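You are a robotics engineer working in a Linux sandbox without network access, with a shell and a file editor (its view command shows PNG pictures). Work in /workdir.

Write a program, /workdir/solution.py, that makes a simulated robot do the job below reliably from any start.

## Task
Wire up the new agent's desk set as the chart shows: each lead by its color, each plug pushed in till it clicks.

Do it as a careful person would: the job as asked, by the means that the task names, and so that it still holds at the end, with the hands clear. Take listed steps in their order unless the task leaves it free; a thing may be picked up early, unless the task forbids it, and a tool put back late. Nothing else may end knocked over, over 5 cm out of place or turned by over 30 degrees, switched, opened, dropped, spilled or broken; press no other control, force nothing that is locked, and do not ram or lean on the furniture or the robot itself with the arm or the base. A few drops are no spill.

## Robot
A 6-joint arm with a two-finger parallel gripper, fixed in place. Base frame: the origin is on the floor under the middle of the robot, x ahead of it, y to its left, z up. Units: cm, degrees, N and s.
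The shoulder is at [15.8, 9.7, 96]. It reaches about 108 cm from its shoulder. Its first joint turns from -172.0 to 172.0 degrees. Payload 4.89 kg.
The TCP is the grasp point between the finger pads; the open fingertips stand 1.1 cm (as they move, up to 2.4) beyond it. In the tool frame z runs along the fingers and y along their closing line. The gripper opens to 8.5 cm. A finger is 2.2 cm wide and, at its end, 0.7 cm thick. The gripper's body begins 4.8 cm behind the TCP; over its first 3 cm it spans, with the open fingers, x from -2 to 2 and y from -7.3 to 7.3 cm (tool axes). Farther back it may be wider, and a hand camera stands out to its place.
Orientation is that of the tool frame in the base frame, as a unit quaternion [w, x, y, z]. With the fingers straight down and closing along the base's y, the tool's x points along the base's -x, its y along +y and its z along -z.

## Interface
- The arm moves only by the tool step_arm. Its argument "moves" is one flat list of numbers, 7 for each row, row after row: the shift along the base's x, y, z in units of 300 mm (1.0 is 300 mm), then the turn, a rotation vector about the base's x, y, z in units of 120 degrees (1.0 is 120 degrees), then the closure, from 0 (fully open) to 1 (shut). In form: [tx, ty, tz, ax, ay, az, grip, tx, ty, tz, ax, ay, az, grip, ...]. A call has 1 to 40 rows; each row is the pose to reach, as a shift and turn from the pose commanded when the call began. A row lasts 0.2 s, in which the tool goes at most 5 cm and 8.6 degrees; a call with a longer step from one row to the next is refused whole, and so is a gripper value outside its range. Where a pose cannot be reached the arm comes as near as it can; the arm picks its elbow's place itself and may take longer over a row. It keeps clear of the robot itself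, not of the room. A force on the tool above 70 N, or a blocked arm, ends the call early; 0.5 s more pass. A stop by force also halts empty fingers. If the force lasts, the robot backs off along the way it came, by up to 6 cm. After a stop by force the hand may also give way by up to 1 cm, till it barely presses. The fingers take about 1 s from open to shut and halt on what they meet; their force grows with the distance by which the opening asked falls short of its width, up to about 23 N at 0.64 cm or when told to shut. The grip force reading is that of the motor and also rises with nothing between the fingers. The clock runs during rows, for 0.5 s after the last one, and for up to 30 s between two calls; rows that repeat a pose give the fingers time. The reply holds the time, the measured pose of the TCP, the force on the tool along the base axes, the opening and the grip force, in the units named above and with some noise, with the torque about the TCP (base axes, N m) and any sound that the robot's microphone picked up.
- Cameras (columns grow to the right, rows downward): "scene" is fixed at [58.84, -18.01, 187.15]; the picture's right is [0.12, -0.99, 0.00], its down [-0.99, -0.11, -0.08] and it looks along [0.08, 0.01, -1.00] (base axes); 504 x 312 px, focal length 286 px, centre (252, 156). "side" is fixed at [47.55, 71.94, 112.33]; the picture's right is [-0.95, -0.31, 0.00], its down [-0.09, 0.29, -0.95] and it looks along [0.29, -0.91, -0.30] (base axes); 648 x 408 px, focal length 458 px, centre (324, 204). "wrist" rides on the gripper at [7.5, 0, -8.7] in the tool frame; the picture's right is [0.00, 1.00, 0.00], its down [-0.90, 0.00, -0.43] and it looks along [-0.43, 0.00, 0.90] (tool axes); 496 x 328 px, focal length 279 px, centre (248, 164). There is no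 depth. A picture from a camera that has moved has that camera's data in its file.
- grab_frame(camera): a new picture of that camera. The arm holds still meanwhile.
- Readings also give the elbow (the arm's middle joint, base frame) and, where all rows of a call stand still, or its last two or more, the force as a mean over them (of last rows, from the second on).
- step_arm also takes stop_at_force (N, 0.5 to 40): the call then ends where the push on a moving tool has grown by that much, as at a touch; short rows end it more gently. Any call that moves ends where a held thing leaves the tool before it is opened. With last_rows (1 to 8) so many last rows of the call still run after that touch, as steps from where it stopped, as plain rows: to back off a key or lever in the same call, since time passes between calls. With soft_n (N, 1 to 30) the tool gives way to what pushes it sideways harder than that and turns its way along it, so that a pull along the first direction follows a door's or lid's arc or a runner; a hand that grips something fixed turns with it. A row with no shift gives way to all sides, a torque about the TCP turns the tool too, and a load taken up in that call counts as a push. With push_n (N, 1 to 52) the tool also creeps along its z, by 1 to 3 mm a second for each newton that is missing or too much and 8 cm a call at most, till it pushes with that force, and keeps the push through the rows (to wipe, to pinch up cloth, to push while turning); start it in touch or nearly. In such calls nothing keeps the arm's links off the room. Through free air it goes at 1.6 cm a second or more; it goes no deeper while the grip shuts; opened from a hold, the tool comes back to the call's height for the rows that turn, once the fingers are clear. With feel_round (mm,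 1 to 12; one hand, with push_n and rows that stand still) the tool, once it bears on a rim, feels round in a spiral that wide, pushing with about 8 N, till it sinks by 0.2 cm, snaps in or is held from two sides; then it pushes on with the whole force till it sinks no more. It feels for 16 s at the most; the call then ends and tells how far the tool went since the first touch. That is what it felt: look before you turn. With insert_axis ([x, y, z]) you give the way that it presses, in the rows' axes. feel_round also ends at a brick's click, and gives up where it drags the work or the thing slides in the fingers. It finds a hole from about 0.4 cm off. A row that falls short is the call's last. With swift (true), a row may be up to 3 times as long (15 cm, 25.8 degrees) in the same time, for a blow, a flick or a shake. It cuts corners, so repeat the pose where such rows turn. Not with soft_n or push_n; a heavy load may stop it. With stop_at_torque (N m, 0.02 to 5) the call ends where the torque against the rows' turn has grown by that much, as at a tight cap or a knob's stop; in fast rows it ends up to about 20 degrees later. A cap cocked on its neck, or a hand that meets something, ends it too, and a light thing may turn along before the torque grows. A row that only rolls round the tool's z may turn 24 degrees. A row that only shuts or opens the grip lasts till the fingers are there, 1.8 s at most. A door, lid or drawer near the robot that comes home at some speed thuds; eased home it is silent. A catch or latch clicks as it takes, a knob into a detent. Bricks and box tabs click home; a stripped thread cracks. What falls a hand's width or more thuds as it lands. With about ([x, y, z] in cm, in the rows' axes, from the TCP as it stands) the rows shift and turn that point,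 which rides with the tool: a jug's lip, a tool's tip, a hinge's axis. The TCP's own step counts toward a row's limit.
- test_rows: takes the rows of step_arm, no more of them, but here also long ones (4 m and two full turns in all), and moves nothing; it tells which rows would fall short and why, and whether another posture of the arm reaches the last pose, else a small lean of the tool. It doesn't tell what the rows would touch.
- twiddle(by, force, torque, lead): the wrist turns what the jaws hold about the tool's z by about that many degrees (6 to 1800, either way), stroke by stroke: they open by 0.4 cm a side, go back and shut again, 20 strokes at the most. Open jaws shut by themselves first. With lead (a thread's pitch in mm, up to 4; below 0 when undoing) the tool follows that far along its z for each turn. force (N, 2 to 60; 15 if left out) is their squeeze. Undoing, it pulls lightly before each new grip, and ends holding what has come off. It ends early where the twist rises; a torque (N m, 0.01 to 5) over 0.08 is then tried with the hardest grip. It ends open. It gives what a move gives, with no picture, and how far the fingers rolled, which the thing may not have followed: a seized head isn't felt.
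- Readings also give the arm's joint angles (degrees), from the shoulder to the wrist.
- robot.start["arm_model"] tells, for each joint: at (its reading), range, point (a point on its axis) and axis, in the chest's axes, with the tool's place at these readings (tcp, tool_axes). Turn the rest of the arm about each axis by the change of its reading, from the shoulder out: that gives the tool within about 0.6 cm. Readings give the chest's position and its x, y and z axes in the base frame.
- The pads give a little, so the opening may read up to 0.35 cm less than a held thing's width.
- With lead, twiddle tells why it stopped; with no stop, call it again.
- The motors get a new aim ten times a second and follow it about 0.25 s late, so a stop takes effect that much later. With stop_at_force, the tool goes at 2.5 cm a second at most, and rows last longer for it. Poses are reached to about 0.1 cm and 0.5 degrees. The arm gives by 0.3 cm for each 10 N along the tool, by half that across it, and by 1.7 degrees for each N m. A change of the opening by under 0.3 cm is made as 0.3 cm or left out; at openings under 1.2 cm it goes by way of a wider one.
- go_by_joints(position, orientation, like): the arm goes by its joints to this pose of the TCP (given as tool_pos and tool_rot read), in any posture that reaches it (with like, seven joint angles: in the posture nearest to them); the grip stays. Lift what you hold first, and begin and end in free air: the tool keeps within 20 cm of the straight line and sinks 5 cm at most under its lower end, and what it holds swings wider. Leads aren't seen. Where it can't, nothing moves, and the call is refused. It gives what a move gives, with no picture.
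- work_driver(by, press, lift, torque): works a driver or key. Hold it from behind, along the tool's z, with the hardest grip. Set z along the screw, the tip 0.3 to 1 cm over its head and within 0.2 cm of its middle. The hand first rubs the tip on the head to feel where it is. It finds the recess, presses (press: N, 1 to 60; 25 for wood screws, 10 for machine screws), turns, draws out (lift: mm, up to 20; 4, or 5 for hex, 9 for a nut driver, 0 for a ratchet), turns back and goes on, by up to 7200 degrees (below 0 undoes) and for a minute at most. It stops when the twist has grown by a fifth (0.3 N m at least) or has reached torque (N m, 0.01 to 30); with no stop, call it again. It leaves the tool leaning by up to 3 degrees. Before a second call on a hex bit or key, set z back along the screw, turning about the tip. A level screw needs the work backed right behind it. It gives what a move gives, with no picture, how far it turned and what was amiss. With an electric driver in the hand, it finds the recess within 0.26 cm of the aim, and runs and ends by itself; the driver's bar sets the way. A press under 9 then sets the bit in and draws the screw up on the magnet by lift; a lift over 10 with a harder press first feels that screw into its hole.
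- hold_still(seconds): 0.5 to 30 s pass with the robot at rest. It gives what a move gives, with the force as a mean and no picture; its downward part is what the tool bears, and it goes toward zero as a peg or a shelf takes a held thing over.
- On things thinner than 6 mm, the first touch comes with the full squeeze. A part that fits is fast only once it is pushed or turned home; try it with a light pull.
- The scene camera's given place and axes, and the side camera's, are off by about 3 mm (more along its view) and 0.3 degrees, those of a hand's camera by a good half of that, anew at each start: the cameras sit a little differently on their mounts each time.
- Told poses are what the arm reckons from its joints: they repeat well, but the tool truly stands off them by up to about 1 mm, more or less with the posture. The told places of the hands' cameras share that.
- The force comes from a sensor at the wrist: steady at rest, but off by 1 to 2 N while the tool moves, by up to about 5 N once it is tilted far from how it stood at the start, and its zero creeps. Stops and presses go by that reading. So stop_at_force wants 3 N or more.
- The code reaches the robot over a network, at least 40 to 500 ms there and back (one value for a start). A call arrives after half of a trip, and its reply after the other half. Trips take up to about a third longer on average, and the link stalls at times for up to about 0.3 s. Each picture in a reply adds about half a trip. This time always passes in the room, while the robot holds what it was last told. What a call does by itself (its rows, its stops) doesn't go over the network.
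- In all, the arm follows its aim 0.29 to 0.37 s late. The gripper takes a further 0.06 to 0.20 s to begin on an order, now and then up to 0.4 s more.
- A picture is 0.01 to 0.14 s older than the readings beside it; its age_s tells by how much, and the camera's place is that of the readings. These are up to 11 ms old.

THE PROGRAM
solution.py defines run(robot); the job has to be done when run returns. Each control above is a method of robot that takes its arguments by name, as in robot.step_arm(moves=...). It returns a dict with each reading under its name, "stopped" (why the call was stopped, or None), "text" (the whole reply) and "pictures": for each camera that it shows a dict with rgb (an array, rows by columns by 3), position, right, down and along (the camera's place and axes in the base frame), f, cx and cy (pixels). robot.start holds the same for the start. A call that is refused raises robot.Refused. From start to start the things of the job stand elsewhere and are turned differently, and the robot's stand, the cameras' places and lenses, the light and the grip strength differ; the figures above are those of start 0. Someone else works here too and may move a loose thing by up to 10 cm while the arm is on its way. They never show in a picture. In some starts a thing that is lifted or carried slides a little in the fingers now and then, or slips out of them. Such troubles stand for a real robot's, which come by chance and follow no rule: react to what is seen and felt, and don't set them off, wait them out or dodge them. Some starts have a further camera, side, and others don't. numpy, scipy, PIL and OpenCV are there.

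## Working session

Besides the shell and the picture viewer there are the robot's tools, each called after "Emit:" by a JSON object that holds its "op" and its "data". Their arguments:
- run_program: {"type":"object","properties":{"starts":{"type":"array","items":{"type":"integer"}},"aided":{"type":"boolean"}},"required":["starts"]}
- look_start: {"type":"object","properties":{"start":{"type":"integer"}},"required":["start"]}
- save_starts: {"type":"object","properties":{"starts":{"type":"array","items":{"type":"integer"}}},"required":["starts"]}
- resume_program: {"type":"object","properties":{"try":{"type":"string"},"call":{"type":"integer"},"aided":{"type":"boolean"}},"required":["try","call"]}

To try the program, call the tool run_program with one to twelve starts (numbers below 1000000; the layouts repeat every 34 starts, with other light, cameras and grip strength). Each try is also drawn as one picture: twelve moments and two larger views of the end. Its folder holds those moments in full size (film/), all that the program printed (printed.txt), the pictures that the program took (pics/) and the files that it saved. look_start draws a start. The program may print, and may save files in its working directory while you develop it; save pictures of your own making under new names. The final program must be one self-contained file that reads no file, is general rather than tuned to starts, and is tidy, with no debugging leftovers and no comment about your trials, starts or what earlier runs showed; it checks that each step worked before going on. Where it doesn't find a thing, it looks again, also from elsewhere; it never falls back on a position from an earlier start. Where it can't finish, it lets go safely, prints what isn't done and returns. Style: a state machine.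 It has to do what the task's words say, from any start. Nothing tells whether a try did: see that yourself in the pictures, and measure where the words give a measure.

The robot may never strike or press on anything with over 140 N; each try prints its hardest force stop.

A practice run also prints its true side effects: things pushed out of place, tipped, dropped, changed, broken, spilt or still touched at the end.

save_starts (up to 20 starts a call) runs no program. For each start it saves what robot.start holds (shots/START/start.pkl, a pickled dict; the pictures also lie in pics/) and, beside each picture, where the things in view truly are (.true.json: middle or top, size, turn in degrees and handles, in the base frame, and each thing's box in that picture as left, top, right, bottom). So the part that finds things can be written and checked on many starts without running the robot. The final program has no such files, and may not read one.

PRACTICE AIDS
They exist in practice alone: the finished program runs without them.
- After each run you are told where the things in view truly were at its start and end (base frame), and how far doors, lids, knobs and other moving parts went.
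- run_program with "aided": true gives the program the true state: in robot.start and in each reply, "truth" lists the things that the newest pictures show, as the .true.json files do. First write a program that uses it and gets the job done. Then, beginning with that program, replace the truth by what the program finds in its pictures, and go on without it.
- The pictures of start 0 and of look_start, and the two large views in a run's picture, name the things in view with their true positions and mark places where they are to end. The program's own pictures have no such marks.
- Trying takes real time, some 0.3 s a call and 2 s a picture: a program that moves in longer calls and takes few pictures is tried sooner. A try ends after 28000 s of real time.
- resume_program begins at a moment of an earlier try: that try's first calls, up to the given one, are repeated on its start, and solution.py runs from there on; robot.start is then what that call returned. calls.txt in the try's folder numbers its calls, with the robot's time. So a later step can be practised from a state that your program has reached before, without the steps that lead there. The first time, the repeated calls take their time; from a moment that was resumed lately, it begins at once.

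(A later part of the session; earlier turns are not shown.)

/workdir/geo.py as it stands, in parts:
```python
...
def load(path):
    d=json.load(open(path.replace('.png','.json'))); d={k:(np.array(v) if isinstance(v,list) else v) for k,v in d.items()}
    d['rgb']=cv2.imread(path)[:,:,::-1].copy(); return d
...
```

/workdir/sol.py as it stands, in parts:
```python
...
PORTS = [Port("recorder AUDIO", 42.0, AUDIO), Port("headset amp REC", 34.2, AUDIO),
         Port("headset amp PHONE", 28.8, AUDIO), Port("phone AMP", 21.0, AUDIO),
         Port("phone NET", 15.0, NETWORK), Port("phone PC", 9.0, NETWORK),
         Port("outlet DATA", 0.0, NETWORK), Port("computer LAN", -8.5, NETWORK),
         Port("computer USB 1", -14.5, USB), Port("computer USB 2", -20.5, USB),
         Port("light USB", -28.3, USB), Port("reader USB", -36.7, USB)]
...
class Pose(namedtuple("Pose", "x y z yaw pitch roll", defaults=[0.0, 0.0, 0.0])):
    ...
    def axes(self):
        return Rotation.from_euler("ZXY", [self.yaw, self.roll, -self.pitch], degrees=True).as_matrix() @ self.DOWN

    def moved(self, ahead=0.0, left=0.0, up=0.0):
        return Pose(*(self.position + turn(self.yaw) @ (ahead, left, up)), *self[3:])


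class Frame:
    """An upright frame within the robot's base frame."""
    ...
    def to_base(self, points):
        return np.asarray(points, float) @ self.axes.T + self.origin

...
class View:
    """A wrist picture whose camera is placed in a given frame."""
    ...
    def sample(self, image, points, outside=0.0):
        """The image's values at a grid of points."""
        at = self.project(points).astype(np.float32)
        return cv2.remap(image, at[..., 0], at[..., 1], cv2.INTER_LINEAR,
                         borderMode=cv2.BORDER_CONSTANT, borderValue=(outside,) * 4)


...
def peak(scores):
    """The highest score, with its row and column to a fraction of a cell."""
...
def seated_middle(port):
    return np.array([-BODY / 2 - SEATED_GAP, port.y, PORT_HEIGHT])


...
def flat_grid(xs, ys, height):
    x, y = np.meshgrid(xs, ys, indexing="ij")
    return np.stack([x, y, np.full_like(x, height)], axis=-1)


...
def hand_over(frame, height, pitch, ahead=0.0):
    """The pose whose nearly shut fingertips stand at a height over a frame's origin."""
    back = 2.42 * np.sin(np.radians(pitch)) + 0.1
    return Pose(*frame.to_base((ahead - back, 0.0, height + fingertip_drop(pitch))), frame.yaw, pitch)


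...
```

```bash
cd /workdir && cat src/e_job.py
```

```text
# ---------------------------------------------------------------- the job

Sighting = namedtuple("Sighting", "plug table")

FIRST_LOOKS = [Pose(44.0, -20.0, 110.0, 0.0, 28.0), Pose(36.0, -28.0, 114.0, -8.0, 28.0),
               Pose(44.0, -5.0, 114.0, -10.0, 25.0), Pose(44.0, -35.0, 114.0, 10.0, 25.0),
               Pose(44.0, 10.0, 114.0, 15.0, 25.0)]
CHART_LOOKS = [Pose(-22.0, 0.0, 32.0, 0.0, 52.0), Pose(-16.0, -5.0, 30.0, 0.0, 52.0),
               Pose(-20.0, 12.0, 32.0, -10.0, 50.0), Pose(-20.0, -15.0, 32.0, 10.0, 50.0),
               Pose(-28.0, 0.0, 36.0, 0.0, 48.0)]
PORT_LOOKS = [Pose(-10.0, y, 11.0, 0.0, 27.0) for y in (37.0, 22.0, 4.0, -14.0, -30.0)]
TABLE_LOOKS = [Pose(-19.0, y, 24.0) for y in (30.0, 2.0, -26.0)]
FURTHER_LOOKS = [Pose(-14.0, y, 16.0, yaw, 12.0) for y, yaw in ((42.0, -25.0), (16.0, 25.0), (-12.0, -25.0), (-34.0, -15.0))]
PARKED = Pose(-24.0, 0.0, 30.0)
PORT_OFFSETS = [(0.0, 0.0), (0.0, -0.2), (0.0, 0.2), (0.0, -0.4), (0.0, 0.4), (0.18, 0.0), (-0.18, 0.0), (0.0, -0.6),
                (0.0, -0.8), (0.0, 0.6)]
LOOK_OPENING, ARM_STIFFNESS = 4.0, 38.0
MOST_TRIES, MOST_PULLS, MOST_REGRIPS = 10, 2, 2


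def best_sightings(sightings, wanted):
    """The best sighting of each plug, and no more of a colour than are wanted."""
    rated = {plug._replace(fit=plug.fit - 0.004 * abs(plug.y - table.view.position[1])): table
             for plug, table in sightings}
    plugs = distinct(rated)
    return [Sighting(plug, rated[plug]) for colour, count in wanted.items()
            for plug in [plug for plug in plugs if plug.colour == colour][:count]]


class Wiring:
    """The job as a state machine: each state is a method that returns the next one, or None at the end."""

    def __init__(self, robot):
        self.arm = Arm(robot)
        self.colours = {}  # the chart's colour for each port
        self.plugged = {}  # for each port whose plug is in, how many sounds had been heard by then
        self.checked = set()
        self.tries, self.pulls = dict.fromkeys(HUES, 0), dict.fromkeys(HUES, 0)
        self.regrips = dict.fromkeys(PORTS, 0)
        self.loose, self.failed_grips, self.lead, self.hook = [], [], [], []
        self.plug = self.port = self.table = self.grip = self.seat = None
        self.offsets, self.slide, self.free_force, self.sounds_before = [], 0.0, 0.0, 0
        self.empty_surveys = 0

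    def run(self):
        state = self.locate_set
        while state:
            state = state()

    # ------------------------------------------------------------ helpers

    def ports_of(self, colour):
        return [port for port in PORTS if self.colours[port] == colour]

    def open_ports(self, colour):
        return [port for port in self.ports_of(colour) if port not in self.plugged]

    def others(self, plug):
        return [other for other, _ in self.loose
                if other.colour != plug.colour or np.linalg.norm(other.place - plug.place) > 2.0]

    def grips(self, plug, table):
        """The ways to take a plug, the best first; those like one that has failed come later."""
        def cost(grip):
            alike = [old for old in self.failed_grips if old.on_cord == grip.on_cord
                     and np.linalg.norm(old.pose.position - grip.pose.position) < 1.5]
            return grip.cost + 4.0 * len(alike)

        grips = [grip._replace(cost=cost(grip)) for ways in (body_grips, cord_grips)
                 for grip in ways(plug, table, self.others(plug), self.plugged)]
        return sorted(grips, key=lambda grip: grip.cost)

    def near_look(self, plug):
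        """A pose from which the camera sees a plug and its cord from near, from behind if there is room."""
        for share in (1.0, 0.5, 0.0):
            for pitch in PITCHES:
                pose = hand_over(Frame(plug.frame.origin, share * plug.yaw), CARRYING - 0.5, pitch, 0.5)
                if hand_is_clear(pose, LOOK_OPENING, self.plugged) and self.arm.reaches(pose):
                    return pose
        return self.within_reach(pose._replace(x=min(pose.x, -6.0)))

    def travel(self, goal, opening):
        """Go to a pose with the empty hand, by way of a height that clears the leads."""
        here = self.arm.pose
        path = [here._replace(x=min(here.x, -8.0), z=max(here.z, 10.0))] if here.z < 9.9 or here.x > -7.9 else []
        if abs(goal.yaw) > 30.0 or goal.z < 9.9:
            path.append(goal._replace(x=min(goal.x, -8.0), z=max(goal.z, 10.0)))
        return self.arm.move(*path, goal, opening=opening)

    def within_reach(self, pose):
        """A pose for looking, drawn back from the devices till the arm reaches it."""
        for back in (0.0, 3.0, 6.0, 10.0):
            nearer = pose._replace(x=pose.x - back, y=pose.y - back * np.sign(pose.y), pitch=pose.pitch + back)
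            if self.arm.reaches(nearer):
                break
        return nearer

    def lower(self, pose):
        """Bring the fingers down to a pose, the last part slowly and ready to stop at a touch."""
        if self.arm.move(pose.moved(up=1.3), hold=0, stop_at_force=5.0):
            self.arm.move(pose, step=0.2, stop_at_force=4.0)

    def lower_to_table(self, pose):
        """Bring the fingertips down till they skim the table; tells whether they got there."""
        self.lower(pose.moved(up=-0.5))
        if self.arm.pose.z - pose.z > 0.1:
            return False
        return self.arm.move(self.arm.pose.moved(up=0.12), hold=0)

    def holding(self):
        if self.grip.on_cord:
            return 0.12 < self.arm.width < CORD + 0.1
        return -0.16 < self.arm.width - self.port.kind.width < 0.08

    def let_go(self):
        self.arm.set_opening(max(self.grip.opening, self.arm.width + 0.8))
        self.arm.move(self.arm.pose.moved(up=CARRYING), hold=0)

    def carry_to(self, goal):
        """Back what is held out from under any cord, lift it and take it to a pose, turning it clear of the devices."""
        here = self.arm.pose
        height = self.grip.pose.z + CARRYING
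        backed = here.moved(ahead=-float(np.clip(self.plug.x - REARMOST, 0.0, 2.0)), up=0.7)
        path = [backed] if here.z < height - 4.0 and hand_is_clear(backed, 2.0, self.plugged) else [here]
        here, back = path[0], -7.0 - 4.0 * min(abs(here.yaw) / 60.0, 1.0)
        path += [here._replace(x=min(here.x, max(here.x - 1.0, back)), z=max(here.z, height - 2.0)),
                 here._replace(x=min(here.x, back), z=height), goal._replace(x=min(goal.x, -7.0), z=height)]
        self.checked.clear()
        return self.arm.move(*path, goal, stop_at_force=7.0) and self.holding()

    def clicked(self):
        """Whether the plug in hand has clicked, and not come free again since."""
        words = [sound.word for sound in self.arm.sounds[self.sounds_before:] if sound.word in ("snap", "click", "pop")]
        return bool(words) and words[-1] != "pop"

    def push(self):
        """The force with which the hand pushes the plug now."""
        if self.arm.reading["stopped"]:
            self.arm.rest()
        return self.free_force - self.arm.force[0]

    # ------------------------------------------------------------ states: finding the way about

    def locate_set(self):
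        pictures = [self.arm.robot.start["pictures"]["wrist"]]
        for pose in FIRST_LOOKS:
            self.arm.move(pose, opening=FULL_OPENING)
            pictures.append(self.arm.picture())
            self.arm.mount = measure_mount([View(picture) for picture in pictures])
            score, desk = find_desk_set(View(pictures[-1], self.arm.mount))
            if score > 0.5:
                self.arm.frame = desk
                return self.read_chart
        print("The desk set was not found; nothing is wired.")
        return None

    def read_chart(self):
        for pose in CHART_LOOKS:
            self.arm.move(pose)
            wiring = read_chart(self.arm.view())
            if wiring:
                self.colours = dict(zip(PORTS, wiring))
                return self.sight_ports
        print("The chart could not be read; nothing is wired.")
        return self.park

    def sight_ports(self):
        pictures = []
        for back in (0.0, 4.0):
            for pose in PORT_LOOKS:
                self.arm.move(self.within_reach(pose.moved(ahead=-back, up=back / 2)))
                pictures.append(self.arm.picture())
            desk, ports, error = refine_desk_set(pictures, self.arm.mount, self.arm.frame)
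            if len(ports) >= 9 and error < 1.0:
                self.arm.frame = desk
                return self.survey
        print("The ports could not be made out; nothing is wired.")
        return self.park

    def survey(self):
        wanted = {colour: len(self.open_ports(colour)) for colour in HUES}
        if not any(wanted.values()):
            return self.check_ports
        likely = {min(TABLE_LOOKS, key=lambda pose: abs(pose.y - plug.y)) for plug, _ in self.loose} or TABLE_LOOKS
        looks = sorted(TABLE_LOOKS, key=lambda pose: (pose not in likely, abs(pose.y - self.arm.pose.y)))
        sightings = []
        for number, pose in enumerate(looks + FURTHER_LOOKS, 1):
            self.travel(self.within_reach(pose), FULL_OPENING)
            table = TableView(self.arm.view(), self.arm.width, self.plugged)
            sightings += [Sighting(plug, table) for colour in HUES for port in self.open_ports(colour)[:1]
                          for plug in table.plugs(colour, port.kind)]
            self.loose = best_sightings(sightings, wanted)
            if number >= len(likely) and sum(plug.fit > 0.55 for plug, _ in self.loose) == sum(wanted.values()):
                break
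        return self.choose

    def choose(self):
        """Finish the lead that is begun, else begin the one whose cord will hang over the fewest others."""
        leads = {colour: [seen for seen in self.loose if seen.plug.colour == colour] for colour in HUES}
        plugs = {colour: [plug for plug, _ in ends] for colour, ends in leads.items()}
        near = [colour for colour in HUES if len(leads[colour]) == 2 and np.mean([plug.x for plug in plugs[colour]]) > BEHIND_LOOPS]
        hooks = {colour: hook_path(leads[colour]) if self.pulls[colour] < MOST_PULLS else [] for colour in near}
        options = []
        for colour, ends in leads.items():
            ports = self.open_ports(colour)
            if not ends or self.tries[colour] >= MOST_TRIES:
                continue
            (plug, table), port = next_move(ends, ports)
            grips, in_way = self.grips(plug, table), []
            if len(ports) == 2:
                in_way = [other for other in near if other != colour and lies_in_loop(plugs[other], ports)]
            if hooks.get(colour) and (not grips or grips[0].on_cord or any(
                    lies_in_loop(plugs[colour], self.ports_of(done)) for done in HUES if not self.open_ports(done))):
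                in_way.insert(0, colour)
            to_pull = [other for other in in_way if hooks[other]]
            if not grips and not to_pull:
                continue
            cost = 20.0 * (len(ends) < len(ports)) - 30.0 * (len(ports) == 1) + 0.5 * self.tries[colour]
            cost += (grips[0].cost if grips else 0.0) + 5.0 * max(share_covered(*end) for end in ends)
            cost += sum(trouble_of_pull(plugs[other], self.ports_of(other)) + 6.0 * (not hooks[other]) for other in in_way)
            options.append((cost + 0.02 * abs(plug.y - self.arm.pose.y), plug, port, to_pull))
        if not options:
            self.empty_surveys += 1
            return self.survey if self.empty_surveys < 3 else self.check_ports
        _, self.plug, self.port, to_pull = min(options, key=lambda option: option[0])
        if to_pull:
            self.lead, self.hook = leads[to_pull[0]], hooks[to_pull[0]]
            return self.make_room
        return self.inspect

    def make_room(self):
        """Draw a loose lead away from the devices, with the shut fingers as a hook in its loop."""
        self.pulls[self.lead[0].plug.colour] += 1
        path = [hand_over(frame, SKIMMING, 2.0) for frame in self.hook]
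        while path and not self.arm.reaches(path[-1]):
            path.pop()
        if not path or not way_down_is_clear(path[0], 0.0, self.plugged):
            return self.choose
        self.travel(path[0].moved(up=CARRYING), 0.0)
        if self.lower_to_table(path[0]):
            self.arm.move(*(pose._replace(z=self.arm.pose.z) for pose in path[1:]), stop_at_force=7.0)
        self.arm.move(self.arm.pose.moved(ahead=0.6, up=0.8), self.arm.pose.moved(ahead=0.6, up=CARRYING), hold=0)
        return self.survey

    # ------------------------------------------------------------ states: one plug

    def inspect(self):
        """Look at the chosen plug from near, and settle how to take it."""
        self.tries[self.plug.colour] += 1
        for _ in range(3):
            expected = self.plug
            self.travel(self.near_look(expected), LOOK_OPENING)
            self.table = TableView(self.arm.view(), self.arm.width, self.plugged)
            found = self.table.plugs(expected.colour, expected.kind)
            near = [plug for plug in found if np.linalg.norm(plug.place - expected.place) < 3.0]
            if not near:
                return self.survey
            self.plug = max(near, key=lambda plug: plug.fit - 0.1 * np.linalg.norm(plug.place - expected.place))
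            if np.linalg.norm(self.plug.place - expected.place) < 1.2 and abs(wrap(self.plug.yaw - expected.yaw)) < 25.0:
                break
        for grip in self.grips(self.plug, self.table)[:12]:
            seat = seating_pose(grip.pose, self.plug, self.port)
            if self.arm.reaches(grip.pose) and (grip.on_cord or self.arm.reaches(seat.moved(ahead=1.0))):
                self.grip = grip
                return self.grasp
        return self.survey

    def grasp(self):
        grip, arm = self.grip, self.arm
        arm.move(grip.pose.moved(up=4.0), opening=grip.opening)
        if grip.on_cord:
            down = self.lower_to_table(grip.pose)
        else:
            self.lower(grip.pose)
            down = arm.pose.z - fingertip_drop(grip.pose.pitch) < HIGH_GRIP + 0.15
        if down:
            height = arm.pose.z
            arm.set_opening(0.0)
            if self.holding() and arm.pose.z < height + 0.15:
                self.grip = grip._replace(pose=arm.pose)
                if grip.on_cord:
                    return self.draw_out
                x, y, _ = arm.pose.moved(ahead=(self.plug.place - arm.pose[:2]) @ heading(arm.pose.yaw)[:2]).position
                self.plug = self.plug._replace(x=x, y=y, yaw=arm.pose.yaw)
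                return self.carry
        self.failed_grips.append(grip)
        self.let_go()
        return self.survey

    def draw_out(self):
        """Draw a plug back by its cord, from under or beside whatever is in the way."""
        here = self.arm.pose
        room = self.plug.x - REARMOST if abs(here.yaw) < 90.0 else -here.x - 10.0
        self.arm.move(here.moved(ahead=-np.clip(room, 0.0, 5.0), up=0.8), stop_at_force=6.0)
        return self.lay_down if self.holding() else self.recover

    def carry(self):
        """Take the plug before its port and see that it still sits in the fingers as it was taken."""
        self.seat = seating_pose(self.grip.pose, self.plug, self.port)
        front = self.seat.moved(ahead=-self.plug.kind.tip - 0.8)
        arrived = self.carry_to(front)
        if not self.holding():
            return self.recover
        view, here = self.arm.view(), self.arm.pose
        self.table = TableView(view, self.arm.width, self.plugged)
        middle = here.position + here.axes @ self.seat.axes.T @ (seated_middle(self.port) - self.seat.position)
        self.slide, left, _ = rear_offset(view, self.plug.colour, self.table.white, self.port.kind, middle, here.yaw)
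        if not arrived or abs(self.slide) > 0.7:
            return self.lay_down
        self.seat = self.seat.moved(left=port_aside(view, self.port) - float(np.clip(left, -0.1, 0.1)))
        self.offsets, self.regrips[self.port] = list(PORT_OFFSETS), 0
        return self.find_hole

    def find_hole(self):
        """Enter the port gently; where the tip meets the rim, draw back and try a little aside."""
        arm = self.arm
        touch = self.seat.moved(ahead=SEATED_GAP - self.port.kind.tip)
        while self.offsets:
            start = touch.moved(-0.5 - max(self.slide, 0.0), *self.offsets.pop(0))
            for _ in range(3):
                if np.any(np.abs(arm.pose.position - start.position) > (0.15, 0.05, 0.06)):
                    arm.move(start, stop_at_force=8.0)
            self.free_force, self.sounds_before = arm.force[0], len(arm.sounds)
            went_in = arm.move(arm.pose._replace(x=touch.x + 0.7), step=0.13, hold=2, stop_at_force=13.0)
            if not self.holding():
                return self.recover
            if went_in or self.clicked() or arm.pose.x - touch.x > 0.2:
                return self.press_home
            arm.move(arm.pose._replace(x=start.x), hold=0)
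        return self.lay_down

    def press_home(self):
        """Push harder by steps till the plug clicks."""
        arm, was_home = self.arm, self.port in self.plugged
        for force in (17.0, 22.0) + (28.0, 33.0)[:0 if was_home else self.regrips[self.port]]:
            if self.clicked():
                break
            more = max(force - self.push(), 2.0)
            way = max(self.seat.x - arm.pose.x, 0.0) + more / ARM_STIFFNESS
            arm.move(arm.pose.moved(ahead=way), step=0.13, hold=2, stop_at_force=more + 2.0)
        excess = self.push() - 4.0
        if excess > 1.0:
            arm.move(arm.pose.moved(ahead=-excess / ARM_STIFFNESS), hold=0)
        if self.clicked() or was_home:
            return self.release
        self.slide = arm.pose.x - self.seat.x
        if self.regrips[self.port] < MOST_REGRIPS and self.slide > 0.55 - self.port.kind.tip:
            return self.regrip
        arm.move(arm.pose._replace(x=self.seat.x - self.port.kind.tip - 0.5), step=0.15, stop_at_force=25.0)
        if not self.holding():
            return self.recover
        return self.lay_down if self.regrips[self.port] else self.find_hole

    def regrip(self):
        """Take a plug anew where it stands in its port, squarely and by the whole of its sides."""
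        arm, opening = self.arm, self.port.kind.width + 2.0
        self.regrips[self.port] += 1
        self.seat = pose_at_port(self.port)
        pose = self.seat.moved(ahead=float(np.clip(self.slide, -0.9, 0.0)))
        arm.set_opening(opening)
        arm.move(pose, step=0.5, stop_at_force=5.0)
        self.free_force = arm.force[0]
        arm.set_opening(0.0)
        self.plug = plug_in(self.port, self.colours[self.port])
        self.grip = Grip(hand_over(self.plug.frame, LOW_GRIP, pose.pitch, -0.15), opening, False, 0.0)
        if self.holding():
            return self.press_home
        self.plugged.pop(self.port, None)
        return self.recover

    def release(self):
        self.plugged[self.port] = len(self.arm.sounds)
        self.arm.set_opening(self.port.kind.width + 1.1)
        self.arm.move(self.arm.pose.moved(ahead=-0.4, up=2.0), self.arm.pose.moved(ahead=-3.0, up=5.0), hold=0)
        self.loose = [seen for seen in self.loose if seen.plug in self.others(self.plug)]
        self.tries[self.plug.colour] = 0
        return self.survey

    def lay_down(self):
        """Lay the held plug on a clear spot, pointing at the devices, to take it anew."""
        spot = clear_spot(self.arm.pose, self.plug.colour, self.table, self.port, self.others(self.plug), self.plugged)
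        pose = carried_along(self.grip.pose, self.plug.frame, spot)
        if self.carry_to(pose.moved(up=3.0)):
            self.lower(pose.moved(up=0.05))
        elif self.holding():
            self.lower(self.arm.pose._replace(z=pose.z + 0.05))
        self.let_go()
        return self.survey

    def recover(self):
        """The plug has left the fingers: open them and look for it."""
        self.let_go()
        return self.survey

    # ------------------------------------------------------------ states: the end

    def check_ports(self):
        """Look at each plug from near, and press home again any that a cord may have tugged."""
        arm = self.arm
        while unchecked := [port for port in self.plugged if port not in self.checked]:
            self.port = port = min(unchecked, key=lambda port: abs(port.y - arm.pose.y))
            arm.move(pose_at_port(port).moved(ahead=-0.5, up=4.0), opening=LOOK_OPENING)
            view = arm.view()
            white = TableView(view, arm.width, self.plugged).white
            self.slide, left, fit = rear_offset(view, self.colours[port], white, port.kind, seated_middle(port))
            popped = any(word == "pop" and abs(y - port.y) < 30.0 for word, y in arm.sounds[self.plugged[port]:])
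            if (popped or self.slide < -0.15 or abs(left) > 0.15 or fit < 0.8) and self.regrips[port] <= MOST_REGRIPS:
                self.sounds_before = len(arm.sounds)
                return self.regrip
            self.checked.add(port)
        return self.park

    def park(self):
        self.travel(PARKED, FULL_OPENING)
        for port, colour in self.colours.items():
            if port not in self.plugged:
                print(f"Not done: the {colour} lead is not in the {port.name} port.")
        if len(self.plugged) == len(PORTS):
            print("All twelve plugs have clicked home.")
        return None


def run(robot):
    Wiring(robot).run()
```

```bash
cd /workdir && sed -n 38,66p src/b_see.py; cat dbg.py; cat mk.sh; cat lg.sh; cat ir.py | head -50; python ir.py 010 3 7
```

```text
def read_chart(view):
    """The chart's colour for each port from left to right, or None if this view doesn't show all of it."""
    rgb = view.rgb[::-1, ::-1]
    on_set = view.project(upright_grid(np.array([46.0, -41.0]), np.array([DEVICE_TOP])))
    light = cv2.GaussianBlur(rgb[..., 2], (0, 0), 1.0)
    light[int(np.clip(len(rgb) - on_set[..., 1].max(), 0, len(rgb))):] = 0
    paper = (light > 0.6 * np.percentile(light, 97)).astype(np.uint8)
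    count, parts, sizes, _ = cv2.connectedComponentsWithStats(cv2.morphologyEx(paper, cv2.MORPH_CLOSE, np.ones((5, 5))))
    if count < 2:
        return None
    sheet = parts == 1 + np.argmax(sizes[1:, cv2.CC_STAT_AREA])
    white = np.median(rgb[sheet & (paper > 0)], axis=0).astype(np.float32)
    sheet = cv2.erode(ndimage.binary_fill_holes(sheet).astype(np.uint8), np.ones((5, 5))) > 0
    ends = []
    for colour, share in colour_shares(rgb, white).items():
        inked = ((share > 0.5) & sheet).astype(np.uint8)
        count, parts, sizes, _ = cv2.connectedComponentsWithStats(cv2.morphologyEx(inked, cv2.MORPH_OPEN, np.ones((5, 3))))
        signs = []
        for part in 1 + np.argsort(-sizes[1:, cv2.CC_STAT_AREA])[:2]:
            rows, columns = np.nonzero(parts == part)
            signs.append((columns[rows < rows.min() + 5].mean(), rows.min(), colour))
        if len(signs) < 2:
            return None
        ends += signs
    ends.sort()
    columns, rows, wiring = zip(*ends)
    in_a_row = np.ptp(rows - np.polyval(np.polyfit(columns, rows, 1), columns)) < 0.05 * np.ptp(columns)


# ================= development hooks
import pickle as _pk, time as _tm, traceback as _tb
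_LOG=[]; _N=[0]
def _f(p): return '('+' '.join('%.2f'%v for v in p)+')'
def _p(p): return '%s(%.1f %.1f %.0f f%.2f)'%(p.colour[:3],p.x,p.y,p.yaw,p.fit)
_call=Arm.call
def _c(self,rows,**o):
    r=_call(self,rows,**o)
    if self.reading['stopped'] or self.reading.get('heard') or _N[0] in('find_hole','press_home','regrip'):
        print('      call',_f(self.pose[:3]),'F',_f(self.force),'w',self.width,o.get('stop_at_force'),(self.reading['stopped'] or '')[:70],self.reading.get('heard') or '')
    return r
Arm.call=_c
_so=Arm.set_opening
def _s(self,o):
    z=self.pose.z-fingertip_drop(self.pose.pitch); _so(self,o)
    if o==0 or _N[0]=='grasp': print('      fingers %.1f at z %.2f -> z %.2f w %.2f F %s'%(o,z,self.pose.z-fingertip_drop(self.pose.pitch),self.width,_f(self.force)))
Arm.set_opening=_s
_pic=Arm.picture
def _pi(self):
    p=_pic(self); _LOG.append(dict(tag=_N[0],pic=p,mount=self.mount,frame=(self.frame.origin,self.frame.yaw),width=self.width,pose=tuple(self.pose),t=self.reading['time_s'],plugged=[q.name for q in _J[0].plugged],plug=_J[0].plug and tuple(_J[0].plug[2:])+(_J[0].plug.colour,))); return p
Arm.picture=_pi
_ao=rear_offset
def rear_offset(view,colour,white,kind,middle,yaw=0.):
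    r=_ao(view,colour,white,kind,middle,yaw); print('      rear y=%.1f %.2f %.2f fit %.2f'%(middle[1],*r)); return r
_J=[None]
def _run(self):
    _J[0]=self; state=self.locate_set; seq=[]
    try:
        while state:
            n=state.__name__; _N[0]=n; t=_tm.process_time(); state=state(); a=self.arm
            x=''
            if n=='sight_ports': x=_f(a.frame.origin)+' %.2f mount '%a.frame.yaw+_f(a.mount)
            if n=='survey': x=' '.join(_p(p) for p,_ in self.loose)
            if n=='choose' and self.plug: x='%s -> %s then %s'%(_p(self.plug),self.port.name,state.__name__)
            if n=='make_room': x=' '.join(_p(p) for p,_ in self.lead)+' end '+_f(a.pose[:2])+' '+state.__name__
            if n=='inspect' and state.__name__!='grasp': x=_p(self.plug)+' NOT TAKEN'
            elif n=='inspect': x='%s -> %s grip %s cord=%s open %.1f cost %.1f'%(_p(self.plug),self.port.name,_f(self.grip.pose[:5]),self.grip.on_cord,self.grip.opening,self.grip.cost)
            if n=='grasp': x='tipz %.2f w %.2f %s'%(self.grip.pose.z-fingertip_drop(self.grip.pose.pitch),a.width,'FAILED' if state.__name__=='survey' else '')
            if n=='carry': x='seat '+_f(self.seat[:5])+' w %.2f'%a.width
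            print('%.0f #%d %s [%.1fs] %s'%(a.reading['time_s'],len(_LOG),n,_tm.process_time()-t,x),flush=True); seq.append(n)
    except Exception: print(_tb.format_exc())
    finally:
        _pk.dump(_LOG,open('log.pkl','wb'))
        print(' '*2400+'\nSUMMARY t=%.0f plugged %d'%(self.arm.reading['time_s'],len(self.plugged)),{k:seq.count(k) for k in('make_room','inspect','grasp','draw_out','carry','find_hole','regrip','lay_down','recover') if k in seq},[s.word for s in self.arm.sounds if s.word!='snap'])
Wiring.run=_run
#!/bin/bash
cd /workdir; cat src/[a-z]_*.py > sol.py
if [ "$1" = dev ]; then cat sol.py dbg.py > solution.py; fi
if [ "$1" = final ]; then cp sol.py solution.py; fi
#!/bin/bash
# compact log: lg.sh RUN [from] [to]; V=1 shows calls
P='rear y.* [-]*0.[01][0-9] [-]*0.0[0-9] fit 0.9\|fingers 0.0 at z 0.[01]\| carry \| choose \| release \| press_home \| find_hole \| grasp \| 8.0  $'
[ -z "$V" ] && P="$P"'\|call.* None  $\|call.* 13.0  $\|call.*snap$'
[ -z "$S" ] && P="$P"'\| survey '
grep -v '^ *$' runs/$1/printed.txt | awk -v a=${2:-0} -v b=${3:-99999} '{ if ($1 ~ /^[0-9]+$/) t=$1; if (t>=a && t<=b) print }' | grep -v "$P" | sed 's/\[[0-9.]*s\] //; s/grip (/(/; s/cord=False//; s/headset amp //; s/computer //; s/^ *//; s/: the force on the tool changed.*aske//; s/stopped in /stop /; s/\([0-9]\.[0-9][0-9]\)[0-9]*/\1/g; s/seat (.*)//; s/ F (.*)$//' | cut -c1-${W:-130}
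"""irregular events of runs: ir.py 009 [starts]"""
import sys,glob,re
runs=[f'runs/{sys.argv[1]}_start{s}' for s in sys.argv[2:]] or sorted(glob.glob(f'runs/{sys.argv[1]}_*'),key=lambda r:int(r.split('start')[1]))
for r in runs:
    L=[l.strip() for l in open(r+'/printed.txt') if l.strip()]; out=[]; last=''; fh=0; k=''; sv=0
    for l in L:
        m=re.match(r'(\d+) #(\d+) (\w+) \[.*?\] ?(.*)',l)
        if m:
            n,x=m[3],m[4]
            if n=='inspect':
                last='#%s %s'%(m[2],x.split(' -> ')[0]); c=re.search(r'cost ([\d.]+)',x)
                if 'NOT' in x: out.append(last)
                elif 'cord=True' in x: out.append(last+' CORD')
                elif float(c[1])>1.4: out.append(last+' c'+c[1])
            if n=='survey' and int(m[2])-int(k or 0)>3: sv+=1
            if n=='grasp' and 'FAILED' in x: out.append(last+' GRASPFAIL '+x[:17])
            if n=='carry': fh=0
            if n=='find_hole' and fh>0: out.append('#%s rim x%d'%(m[2],fh))
            if n in('recover','regrip') or n=='lay_down' and prev!='draw_out': out.append('#%s t%s %s after %s'%(m[2],m[1],n.upper(),prev))
            prev=n; k=m[2]
        elif l.startswith('call'):
            if re.search('pop|thud|crack',l): out.append('#%s %s'%(k,l.split()[-1].upper()))
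            if ' 13.0 stopped' in l: fh+=1
            if ' 7.0 stopped' in l or 'None stopped' in l: out.append('#%s stop %s'%(k,re.sub(r'stopped in row \d+: ','',l[5:])[:75]))
        elif l.startswith('rear') and prev=='grasp' and abs(float(l.split()[2]))>0.27: out.append('#%s %s'%(k,l))
        elif l.startswith(('Not done','Traceback')): out.append(l[:60])
    print(r.split('start')[1],L[-1].split('{')[0][8:],'long surveys',sv,'|',' | '.join(out))
3 t=784 plugged 10  long surveys 0 | #14 ora(-12.4 -20.6 2 f0.92) NOT TAKEN | #18 ora(-12.4 -20.6 2 f0.92) NOT TAKEN | #22 ora(-12.3 -20.6 2 f0.91) NOT TAKEN | #26 ora(-12.4 -20.6 2 f0.91) NOT TAKEN | #30 ora(-12.4 -20.5 3 f0.91) NOT TAKEN | #34 ora(-12.3 -20.5 2 f0.92) NOT TAKEN | #38 ora(-12.4 -20.6 3 f0.92) NOT TAKEN | #42 ora(-12.4 -20.6 2 f0.91) NOT TAKEN | #46 ora(-12.4 -20.5 2 f0.91) NOT TAKEN | #50 ora(-12.4 -20.6 2 f0.91) NOT TAKEN | Not done: the orange lead is not in the computer USB 2 port. | Not done: the orange lead is not in the reader USB port.
7 t=648 plugged 11  long surveys 0 | #24 red(-17.6 12.3 -92 f0.84) c2.0 | #37 yel(-11.8 16.9 -75 f0.90) c1.6 | #43 yel(-8.4 16.8 -82 f0.47) c1.7 | #43 yel(-8.4 16.8 -82 f0.47) GRASPFAIL tipz 0.50 w 2.67  | #71 t620 REGRIP after check_ports | Not done: the yellow lead is not in the phone PC port.
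```

```bash
cd /workdir && python - <<'E'
import pickle,json,glob,numpy as np
for s in range(34):
    st=pickle.load(open(f'shots/{s}/start.pkl','rb'))
    am=st['arm_model']
    if s==0: print(am); print(st.keys())
    tj=sorted(glob.glob(f'shots/{s}/pics/*scene.true.json'))
    t=json.load(open(tj[0]))
    if s==0: print(str(t)[:1500])
E
grep -v '^ *$' runs/010_start3/printed.txt | sed -n 1,8p | cut -c1-200; grep -n "purple\|pur(" runs/010_start3/printed.txt | grep inspect | cut -c1-200
```

```text
{'at': [-45.31, -16.54, 0.0, 111.05, 94.53, 90.07, -45.31], 'range': [[-170.0, 170.0], [-95.0, 112.0], [0.0, 0.0], [2.0, 164.0], [-66.0, 273.0], [-170.0, 170.0], [-175.0, 175.0]], 'point': [[6.0, 0.0, 0.0], [15.81, 9.7, 0.0], [15.81, 9.7, 0.0], [-2.01, 9.09, 40.74], [25.47, -18.69, 37.66], [34.5, -9.76, 37.66], [41.53, -16.88, 27.66]], 'axis': [[0.0, 0.0, 1.0], [0.711, 0.7032, 0.0], [0.0, 0.0, 0.0], [0.711, 0.7032, 0.0], [-0.711, -0.7032, 0.0], [-0.7032, 0.711, -0.0003], [-0.0006, -0.001, -1.0]], 'slides': [False, False, False, False, False, False, False], 'tcp': [41.52, -16.89, 13.45], 'tool_axes': [[-1.0, 0.0, 0.0006], [0.0, 1.0, -0.001], [-0.0006, -0.001, -1.0]]}
dict_keys(['stopped', 'text', 'time_s', 'tool_pos', 'tool_rot', 'force', 'torque', 'grip_width', 'grasp_force', 'joint angles', 'elbow', 'chest position', 'chest axes', 'pictures', 'arm_model'])
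{'time_s': 0.0, 'things': [{'name': 'red lead', 'centre': [66.0, 7.6, 74.3], 'corners': [[59.8, 5.2, 74.2], [74.9, 4.7, 74.5], [74.8, 10.7, 74.5], [59.1, 9.7, 74.2]], 'top_z': 74.6, 'box': [180, 134, 200, 176]}, {'name': 'red plug', 'centre': [77.1, 10.7, 74.5], 'size': [1.1, 1.1, 5.1], 'yaw': -89.0, 'tilt': 90, 'foot_top_z': [74.0, 75.1], 'box': [184, 121, 188, 134]}, {'name': 'red plug', 'centre': [77.2, 4.7, 74.5], 'size': [1.1, 1.1, 5.1], 'yaw': -89.0, 'tilt': 90, 'foot_top_z': [74.0, 75.1], 'box': [199, 123, 202, 136]}, {'name': 'green lead', 'centre': [61.8, 23.3, 74.3], 'corners': [[70.0, 18.8, 74.5], [71.0, 24.7, 74.5], [55.9, 26.9, 74.2], [55.0, 21.8, 74.2]], 'top_z': 74.6, 'box': [137, 139, 163, 181]}, {'name': 'green plug', 'centre': [73.3, 24.3, 74.5], 'size': [1.1, 1.1, 5.1], 'yaw': -100.0, 'tilt': 90, 'foot_top_z': [74.0, 75.1], 'box': [148, 127, 153, 139]}, {'name': 'green plug', 'centre': [72.3, 18.4, 74.5], 'size': [1.1, 1.1, 5.1], 'yaw': -100.0, 'tilt': 90, 'foot_top_z': [74.0, 75.1], 'box': [162, 132, 167, 144]}, {'name': 'blue lead', 'centre': [61.6, -22.4, 74.3], 'corners': [[54.6, -24.7, 74.2], [70.4, -25.5, 74.6], [70.5, -19.5, 74.6], [54.7, -20.6, 74.2]], 'top_z': 74.7, 'box': [254, 153, 274, 197]}, {'name': 'blue plug', 'centre': [72.8, -19.5, 74.6], 'size': [1.5, 1.3, 5.0], 'yaw': -90.0, 'tilt': 90, 'foot_top_z': [74.0, 75.3], 'box': [257, 141, 262, 154]}, {'name': 'blue plug', 'centre': [72.7, -25.5, 74.6], 'size': [1.5, 1.3, 5.0], 'yaw': -90.0, 'ti
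2 #1 locate_set [3.4s] 
8 #2 read_chart [0.1s] 
20 #7 sight_ports [0.4s] (81.56 -35.65 74.06) -0.05 mount (-0.12 0.10 0.12)
30 #10 survey [2.0s] red(-11.5 20.2 4 f0.83) red(-11.1 14.2 5 f0.81) ora(-12.3 -20.7 3 f0.85) ora(-12.6 -14.7 3 f0.82) yel(-8.8 1.3 -4 f0.90) yel(-8.3 7.3 -4 f0.86) gre(-8.7 35.0 8 f0.87) gre(-9.5 40.
30 #10 choose [0.7s] ora(-12.3 -20.7 3 f0.85) -> reader USB then make_room
      call (-29.92 -35.09 2.36) F (0.10 -0.10 0.80) w 0.0 4.0 stopped in row 8: the force on the tool changed by as much as was aske 
48 #10 make_room [0.0s] pur(-20.6 -26.2 30 f0.90) pur(-17.7 -31.5 29 f0.86) end (-38.15 -37.20) survey
57 #13 survey [1.8s] red(-11.5 20.2 3 f0.82) red(-11.1 14.2 4 f0.82) ora(-12.3 -20.7 3 f0.84) ora(-12.6 -14.7 3 f0.82) yel(-8.8 1.2 -4 f0.90) yel(-8.3 7.2 -3 f0.87) gre(-8.7 35.0 8 f0.88) gre(-9.6 40.
76:368 #69 choose [0.4s] pur(-23.8 -27.9 23 f0.89) -> computer USB 1 then inspect
77:374 #70 inspect [0.4s] pur(-23.8 -27.8 24 f0.93) -> computer USB 1 grip (-24.60 -28.18 2.76 23.85 18.00) cord=False open 2.9 cost 0.0
91:417 #74 choose [0.4s] pur(-18.3 -34.0 -72 f0.87) -> light USB then inspect
92:422 #75 inspect [0.5s] pur(-18.4 -33.9 -72 f0.92) -> light USB grip (-18.65 -33.10 2.76 -72.32 18.00) cord=False open 2.9 cost 0.0
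```

```bash
cd /workdir && cat > reach.py <<'E'
import pickle,json,glob,numpy as np,sys
from sol import *
def fk(am,q):
    R=np.eye(3); t=np.zeros(3)
    for p,a,q0,qq in zip(am['point'],am['axis'],am['at'],q):
        a=np.array(a,float)
        if not a.any(): continue
        r=Rotation.from_rotvec(a/np.linalg.norm(a)*np.radians(qq-q0)).as_matrix(); p=np.array(p)
        t=t+R@(p-r@p); R=R@r
    return R@np.array(am['tcp'])+t, R@np.array(am['tool_axes']).T
def ik(st,pos,axes):
    am=st['arm_model']; C=np.array(st['chest axes']).T; c=np.array(st['chest position'])
    idx=[0,1,3,4,5,6]; rg=np.array(am['range'])[idx]
    def res(x):
        q=np.zeros(7); q[idx]=x; p,R=fk(am,q)
        return np.r_[C@p+c-pos, 100*Rotation.from_matrix((C@R)@axes.T).as_rotvec()]
    f=optimize.least_squares(res,np.array(am['at'])[idx],bounds=(rg[:,0],rg[:,1]))
    return np.linalg.norm(f.fun),f.x
def desk(s):
    t=json.load(open(sorted(glob.glob(f'shots/{s}/pics/*scene.true.json'))[0]))
    return t
if __name__=='__main__':
    t=desk(3); print([(x['name'],x.get('centre'),x.get('size')) for x in t['things'] if 'plug' not in x['name'] and 'lead' not in x['name']])
E
python reach.py; ls *.py
```

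```text
[]
base.py
cl.py
colstat.py
dbg.py
ed.py
geo.py
good_009.py
ir.py
mont.py
ov.py
pm.py
pp.py
pv.py
reach.py
sol.py
solution.py
t1.py
t2.py
t3.py
t4.py
t5.py
t6.py
t7.py
t8.py
t9.py
up.py
```

```bash
cd /workdir && cat base.py | head -40; ls shots/3 shots/3/pics; python - <<'E'
import json,glob
for f in glob.glob('/workdir/shots/3/pics/*.true.json'):
    t=json.load(open(f)); print(f,[x['name'] for x in t['things']])
E
for r in runs/009_* runs/010_*; do echo $r $(grep sight_ports $r/printed.txt | cut -d']' -f2 | cut -c1-30); done
```

```text
import numpy as np, cv2, pickle
from scipy.spatial.transform import Rotation as Rot
DOWN=np.diag([-1.,1.,-1.])
def hand(yaw=0.,pitch=0.,roll=0.):
    return Rot.from_euler('ZYX',[yaw,-pitch,roll],degrees=True).as_matrix()@DOWN
def quat_mat(q): return Rot.from_quat([q[1],q[2],q[3],q[0]]).as_matrix()
class Arm:
    def __init__(s,robot):
        s.r=robot; s.take(robot.start); s.grip=0.; s.cp=s.p.copy(); s.cR=s.R.copy(); s.log=[]
    def take(s,rep):
        s.rep=rep; s.p=np.array(rep['tool_pos'],float); s.R=quat_mat(rep['tool_rot']); return rep
    def move(s,p=None,R=None,grip=None,step=4.5,hold=0,sync=True,**kw):
        if sync: s.cp=s.p.copy(); s.cR=s.R.copy()
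        p=s.cp if p is None else np.array(p,float); R=s.cR if R is None else R
        if grip is not None: s.grip=grip
        d=p-s.cp; rv=Rot.from_matrix(R@s.cR.T).as_rotvec(degrees=True)
        n=int(max(1,np.ceil(np.linalg.norm(d)/step),np.ceil(np.linalg.norm(rv)/8)))
        rows=[]
        for k in list(range(1,n+1))+[n]*hold:
            rows+=list(d*k/n/30)+list(rv*k/n/120)+[s.grip]
        rep=s.take(s.r.step_arm(moves=[float(x) for x in rows],**kw)); s.cp=p.copy(); s.cR=R.copy()
        return rep
    def shot(s,cam='wrist',tag=''):
        rep=s.r.grab_frame(camera=cam); pic=rep['pictures'][cam]
        s.log.append(dict(tag=tag,cam=cam,pic=pic,p=s.p.copy(),R=s.R.copy())); return pic
    def save(s): pickle.dump(s.log,open('log.pkl','wb'))
def say(a,t):
    r=a.rep; print(t,r['time_s'],a.p,r.get('mean force',r['force']),r['torque'],r['grip_width'],(r['stopped'] or '')[:60],r.get('heard',''))
def G(w): return 1-w/8.5
shots/3:
pics
start.pkl

shots/3/pics:
000_scene.json
000_scene.png
000_scene.true.json
000_side.json
000_side.png
000_side.true.json
000_wrist.json
000_wrist.png
000_wrist.true.json
/workdir/shots/3/pics/000_wrist.true.json ['red lead', 'red plug', 'red plug', 'green lead', 'green plug', 'green plug', 'blue lead', 'blue plug', 'blue plug', 'yellow lead', 'yellow plug', 'yellow plug', 'purple lead', 'purple plug', 'purple plug', 'orange lead']
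/workdir/shots/3/pics/000_side.true.json ['red lead', 'red plug', 'red plug', 'green lead', 'green plug', 'green plug', 'blue lead', 'blue plug', 'blue plug', 'yellow lead', 'yellow plug', 'yellow plug', 'purple lead', 'purple plug', 'purple plug', 'orange lead']
/workdir/shots/3/pics/000_scene.true.json ['red lead', 'red plug', 'red plug', 'green lead', 'green plug', 'green plug', 'blue lead', 'blue plug', 'blue plug', 'yellow lead', 'yellow plug', 'yellow plug', 'purple lead', 'purple plug', 'purple plug', 'orange lead']
runs/009_start0 (86.59 -15.51 74.06) -0.05 mo
runs/009_start1 (76.58 -25.47 73.92) 0.01 mou
runs/009_start12 (71.63 -35.47 74.23) 0.10 mou
runs/009_start14 (76.60 -25.47 74.09) 0.02 mou
runs/009_start19 (71.59 -30.56 74.04) -0.08 mo
runs/009_start20 (71.57 -35.62 74.16) -0.00 mo
runs/009_start24 (81.63 -15.52 74.09) -0.03 mo
runs/009_start8 (71.63 -35.55 74.11) 0.00 mou
runs/010_start1 (76.57 -25.48 73.92) 0.01 mou
runs/010_start10 (76.67 -15.49 74.12) 0.01 mou
runs/010_start11 (81.61 -25.50 74.10) -0.01 mo
runs/010_start14 (76.60 -25.48 74.08) 0.01 mou
runs/010_start2 (81.56 -25.46 74.06) -0.00 mo
runs/010_start3 (81.56 -35.65 74.06) -0.05 mo
runs/010_start31 (76.62 -25.46 74.01) -0.03 mo
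runs/010_start4 (76.63 -25.53 74.06) -0.04 mo
runs/010_start5 (71.52 -30.56 74.07) -0.10 mo
runs/010_start6 (71.64 -30.58 74.15) -0.05 mo
runs/010_start7 (71.61 -15.36 74.03) 0.05 mou
runs/010_start9 (76.59 -30.59 74.04) -0.06 mo
```

```bash
cd /workdir && cat > r2.py <<'E'
from reach import *
st=pickle.load(open('shots/3/start.pkl','rb'))
print([ (s,np.round(pickle.load(open(f'shots/{s}/start.pkl','rb'))['chest position'],1).tolist()) for s in (0,3,7,23,26,28)])
for face,y in ((81.6,-35.5),(81.6,-30.5),(86.6,-25.5),(86.6,-30.5),(76.6,-35.5),(86.6,-15.5)):
    D=Frame((face,y,74.0))
    for port in PORTS[-2:]:
        out=[]
        for pitch in (18,25,32,40,50,60):
            pose=hand_over(Frame(seated_middle(port)),-port.kind.height/2+0.15,pitch,0.0)
            e=[ik(st,D.to_base(pose.moved(ahead=a).position),pose.axes) for a in (0,1.0)]
            out.append('%d:%.2f/%.2f(%.0f)'%(pitch,e[0][0],e[1][0],e[0][1][2]))
        print(face,y,port.name,*out)
E
python r2.py; head -20 t1.py t2.py
```

```text
[(0, [-0.0, -0.0, 96.0]), (3, [-0.0, 0.0, 96.0]), (7, [-0.0, -0.0, 96.0]), (23, [-0.0, -0.0, 96.0]), (26, [-0.0, -0.0, 96.0]), (28, [-0.0, 0.0, 96.0])]
81.6 -35.5 light USB 18:0.00/0.02(15) 25:0.00/0.00(30) 32:0.00/0.00(39) 40:0.00/0.00(46) 50:0.00/0.00(50) 60:0.00/0.00(51)
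81.6 -35.5 reader USB 18:5.17/5.84(2) 25:3.28/3.93(2) 32:1.61/2.25(2) 40:0.04/0.68(2) 50:0.00/0.00(20) 60:0.00/0.00(22)
81.6 -30.5 light USB 18:0.00/0.00(37) 25:0.00/0.00(45) 32:0.00/0.00(52) 40:0.00/0.00(57) 50:0.00/0.00(61) 60:0.00/0.00(62)
81.6 -30.5 reader USB 18:1.64/2.33(2) 25:0.00/0.35(11) 32:0.00/0.00(26) 40:0.00/0.00(35) 50:0.00/0.00(41) 60:0.00/0.00(42)
86.6 -25.5 light USB 18:0.00/0.00(33) 25:0.00/0.00(43) 32:0.00/0.00(50) 40:0.00/0.00(56) 50:0.00/0.00(60) 60:0.00/0.00(61)
86.6 -25.5 reader USB 18:1.86/2.59(2) 25:0.00/0.50(9) 32:0.00/0.00(26) 40:0.00/0.00(36) 50:0.00/0.00(42) 60:0.00/0.00(42)
86.6 -30.5 light USB 18:0.00/0.47(10) 25:0.00/0.00(29) 32:0.00/0.00(38) 40:0.00/0.00(45) 50:0.00/0.00(50) 60:0.00/0.00(51)
86.6 -30.5 reader USB 18:5.13/5.84(2) 25:3.12/3.82(2) 32:1.34/2.03(2) 40:0.00/0.37(10) 50:0.00/0.00(23) 60:0.00/0.00(25)
76.6 -35.5 light USB 18:0.00/0.00(37) 25:0.00/0.00(45) 32:0.00/0.00(52) 40:0.00/0.00(57) 50:0.00/0.00(61) 60:0.00/0.00(61)
76.6 -35.5 reader USB 18:1.95/2.58(2) 25:0.12/0.74(2) 32:0.00/0.00(22) 40:0.00/0.00(32) 50:0.00/0.00(38) 60:0.00/0.00(39)
86.6 -15.5 light USB 18:0.00/0.00(55) 25:0.00/0.00(62) 32:0.00/0.00(67) 40:0.00/0.00(72) 50:0.00/0.00(76) 60:0.00/0.00(76)
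86.6 -15.5 reader USB 18:0.00/0.00(38) 25:0.00/0.00(47) 32:0.00/0.00(53) 40:0.00/0.00(59) 50:0.00/0.00(63) 60:0.00/0.00(64)
==> t1.py <==
import sys,time; sys.path.insert(0,'src')
from a_model import *
from geo import load,pickle
M=[]
for s in range(0):
    m=measure_mount([View(load(f'shots/{s}/pics/000_wrist.png'))]); M.append(m)

for s in [1,8,15,20,24,31]:
    L=[l['pic'] for l in pickle.load(open(f'runs/006_start{s}/log.pkl','rb'))]
    m=measure_mount([View(p) for p in L[:5]])
    t=time.time(); sc,fr=find_desk_set(View(L[0],m)); t=time.time()-t
    d,ag,e=refine_desk_set(L[5:],m,fr)
    print(s,m.round(2),round(sc,2),fr.origin.round(2),round(fr.yaw,2),'%.1fs'%t,d.origin.round(2),round(d.yaw,2),len(ag),round(e,2))
L=[l['pic'] for l in pickle.load(open(f'runs/003_start0/log.pkl','rb')) if l['cam']=='wrist']
m=measure_mount([View(p) for p in L[-4:]]); d,ag,e=refine_desk_set(L[3:13],m,Frame((86.6,-15.6,74),0)); print(m.round(2),d.origin.round(2),d.yaw,len(ag),e)

==> t2.py <==
import sys,time; sys.path.insert(0,'src')
from a_model import *
from geo import load,pickle
ims=[]
ys=np.arange(46.0,-41.0,-0.1); zs=np.arange(9,-1,-0.1)
ims.append(front_pattern(ys,zs,1.0)*255)
for s,o in [(1,(77.6,-25.4,74)),(8,(71.6,-35.4,74)),(20,(71.6,-35.4,74)),(24,(86.6,-15.4,74)),(31,(76.6,-25.4,74))]:
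    L=[l['pic'] for l in pickle.load(open(f'runs/006_start{s}/log.pkl','rb'))]
    v=View(L[0],(0,0,0),Frame(o,0)); ims.append(v.sample(v.grey,upright_grid(ys,zs)))
cv2.imwrite('v/a.png',cv2.resize(np.vstack(ims),None,fx=1.5,fy=1.5))
```

```bash
cd /workdir && cat > r3.py <<'E'
from reach import *
def top(s):
    st=pickle.load(open(f'shots/{s}/start.pkl','rb')); v=View(st['pictures']['scene'])
    g=v.sample(np.log(v.grey+10),flat_grid(np.arange(60,110,.5),np.arange(-95,50,.5),81.6)); return g
g0=top(0); T=g0[int((86.6-60)*2)-2:int((86.6-60)*2)+16,int((-15.5-44+95)*2):int((-15.5+49+95)*2)]
for s in range(34):
    sc,r,c=peak(cv2.matchTemplate(top(s),T,cv2.TM_CCOEFF_NORMED))
    print(s,'%.2f (%.1f %.1f)'%(sc,60+(r+2)/2,c/2-95+44),end=' | ')
E
python r3.py; ls runs/010_start3 runs/010_start3/film
```

```text
0 1.00 (86.5 -15.5) | 1 0.58 (76.4 -25.2) | 2 0.89 (81.9 -25.9) | 3 0.62 (81.2 -36.0) | 4 0.60 (77.0 -25.7) | 5 0.59 (72.6 -30.4) | 6 0.72 (70.2 -31.4) | 7 0.59 (72.2 -15.5) | 8 0.69 (70.3 -36.3) | 9 0.52 (76.2 -29.8) | 10 0.45 (76.8 -14.5) | 11 0.55 (80.0 -24.2) | 12 0.75 (71.3 -35.7) | 13 0.67 (86.4 -21.3) | 14 0.65 (76.5 -24.7) | 15 0.64 (77.8 -30.5) | 16 0.74 (81.9 -19.9) | 17 0.88 (77.7 -30.7) | 18 0.67 (82.9 -15.0) | 19 0.67 (71.1 -30.6) | 20 0.69 (72.7 -34.9) | 21 0.65 (76.6 -19.4) | 22 0.49 (77.1 -20.3) | 23 0.77 (82.0 -35.5) | 24 0.81 (80.6 -15.8) | 25 0.64 (76.9 -35.9) | 26 0.95 (82.5 -30.0) | 27 0.97 (77.5 -15.3) | 28 0.83 (82.6 -25.1) | 29 0.65 (72.3 -20.6) | 30 0.58 (77.0 -19.7) | 31 0.33 (61.0 1.0) | 32 0.71 (81.8 -25.5) | 33 0.68 (81.9 -20.5) | runs/010_start3:
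calls.txt
film
film.png
log.pkl
pics
printed.txt
solution.py

runs/010_start3/film:
00_0s.png
01_39s.png
02_68s.png
03_101s.png
04_130s.png
05_183s.png
06_227s.png
07_328s.png
08_417s.png
09_577s.png
10_675s.png
11_784s.png
```

View /workdir/runs/010_start3/film/08_417s.png

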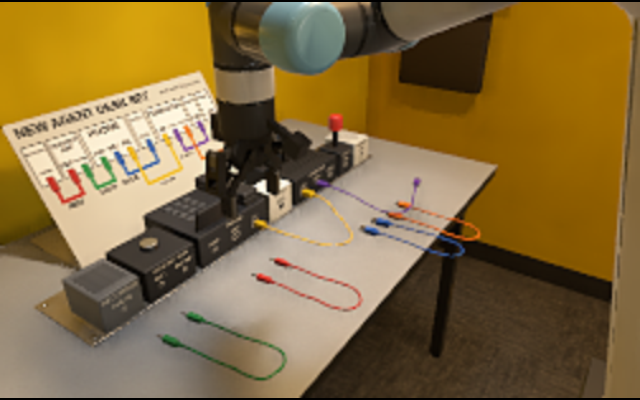

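View /workdir/start0/pics/000_side.png

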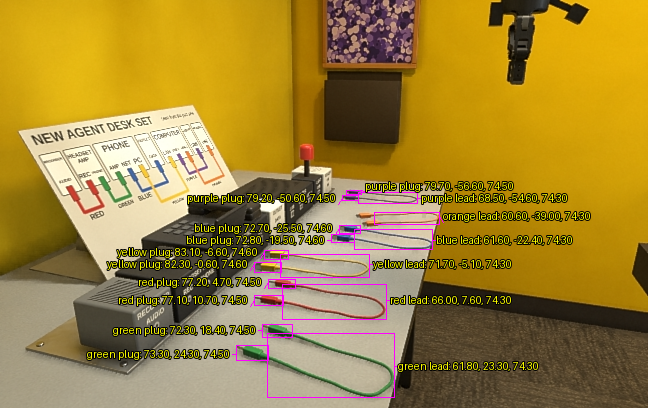

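```bash
cd /workdir && python - <<'E'
from reach import *
st=pickle.load(open('shots/0/start.pkl','rb')); v=View(st['pictures']['side'])
w,x,y,z=st['tool_rot']; R=Rotation.from_quat([x,y,z,w]).as_matrix(); p=np.array(st['tool_pos'])
xs=np.arange(13,-13,-0.04); zs=np.arange(-16,3,0.04)
X,Z=np.meshgrid(xs,zs); P=np.stack([X,0*X,Z],-1)@R.T+p
im=v.sample(v.rgb,P); im=np.clip(im.astype(float)*2.2,0,255).astype(np.uint8).copy()
for xx in range(-12,13,2): cv2.line(im,(int((13-xx)/.04),0),(int((13-xx)/.04),470),(0,255,255),1); cv2.putText(im,str(xx),(int((13-xx)/.04),468),0,.4,(255,0,0))
for zz in range(-16,3,2): cv2.line(im,(0,int((zz+16)/.04)),(650,int((zz+16)/.04)),(0,255,255),1); cv2.putText(im,str(zz),(0,int((zz+16)/.04)),0,.4,(255,0,0))
cv2.imwrite('v/a.png',im[...,::-1])
E
```

```text
(no output)
```

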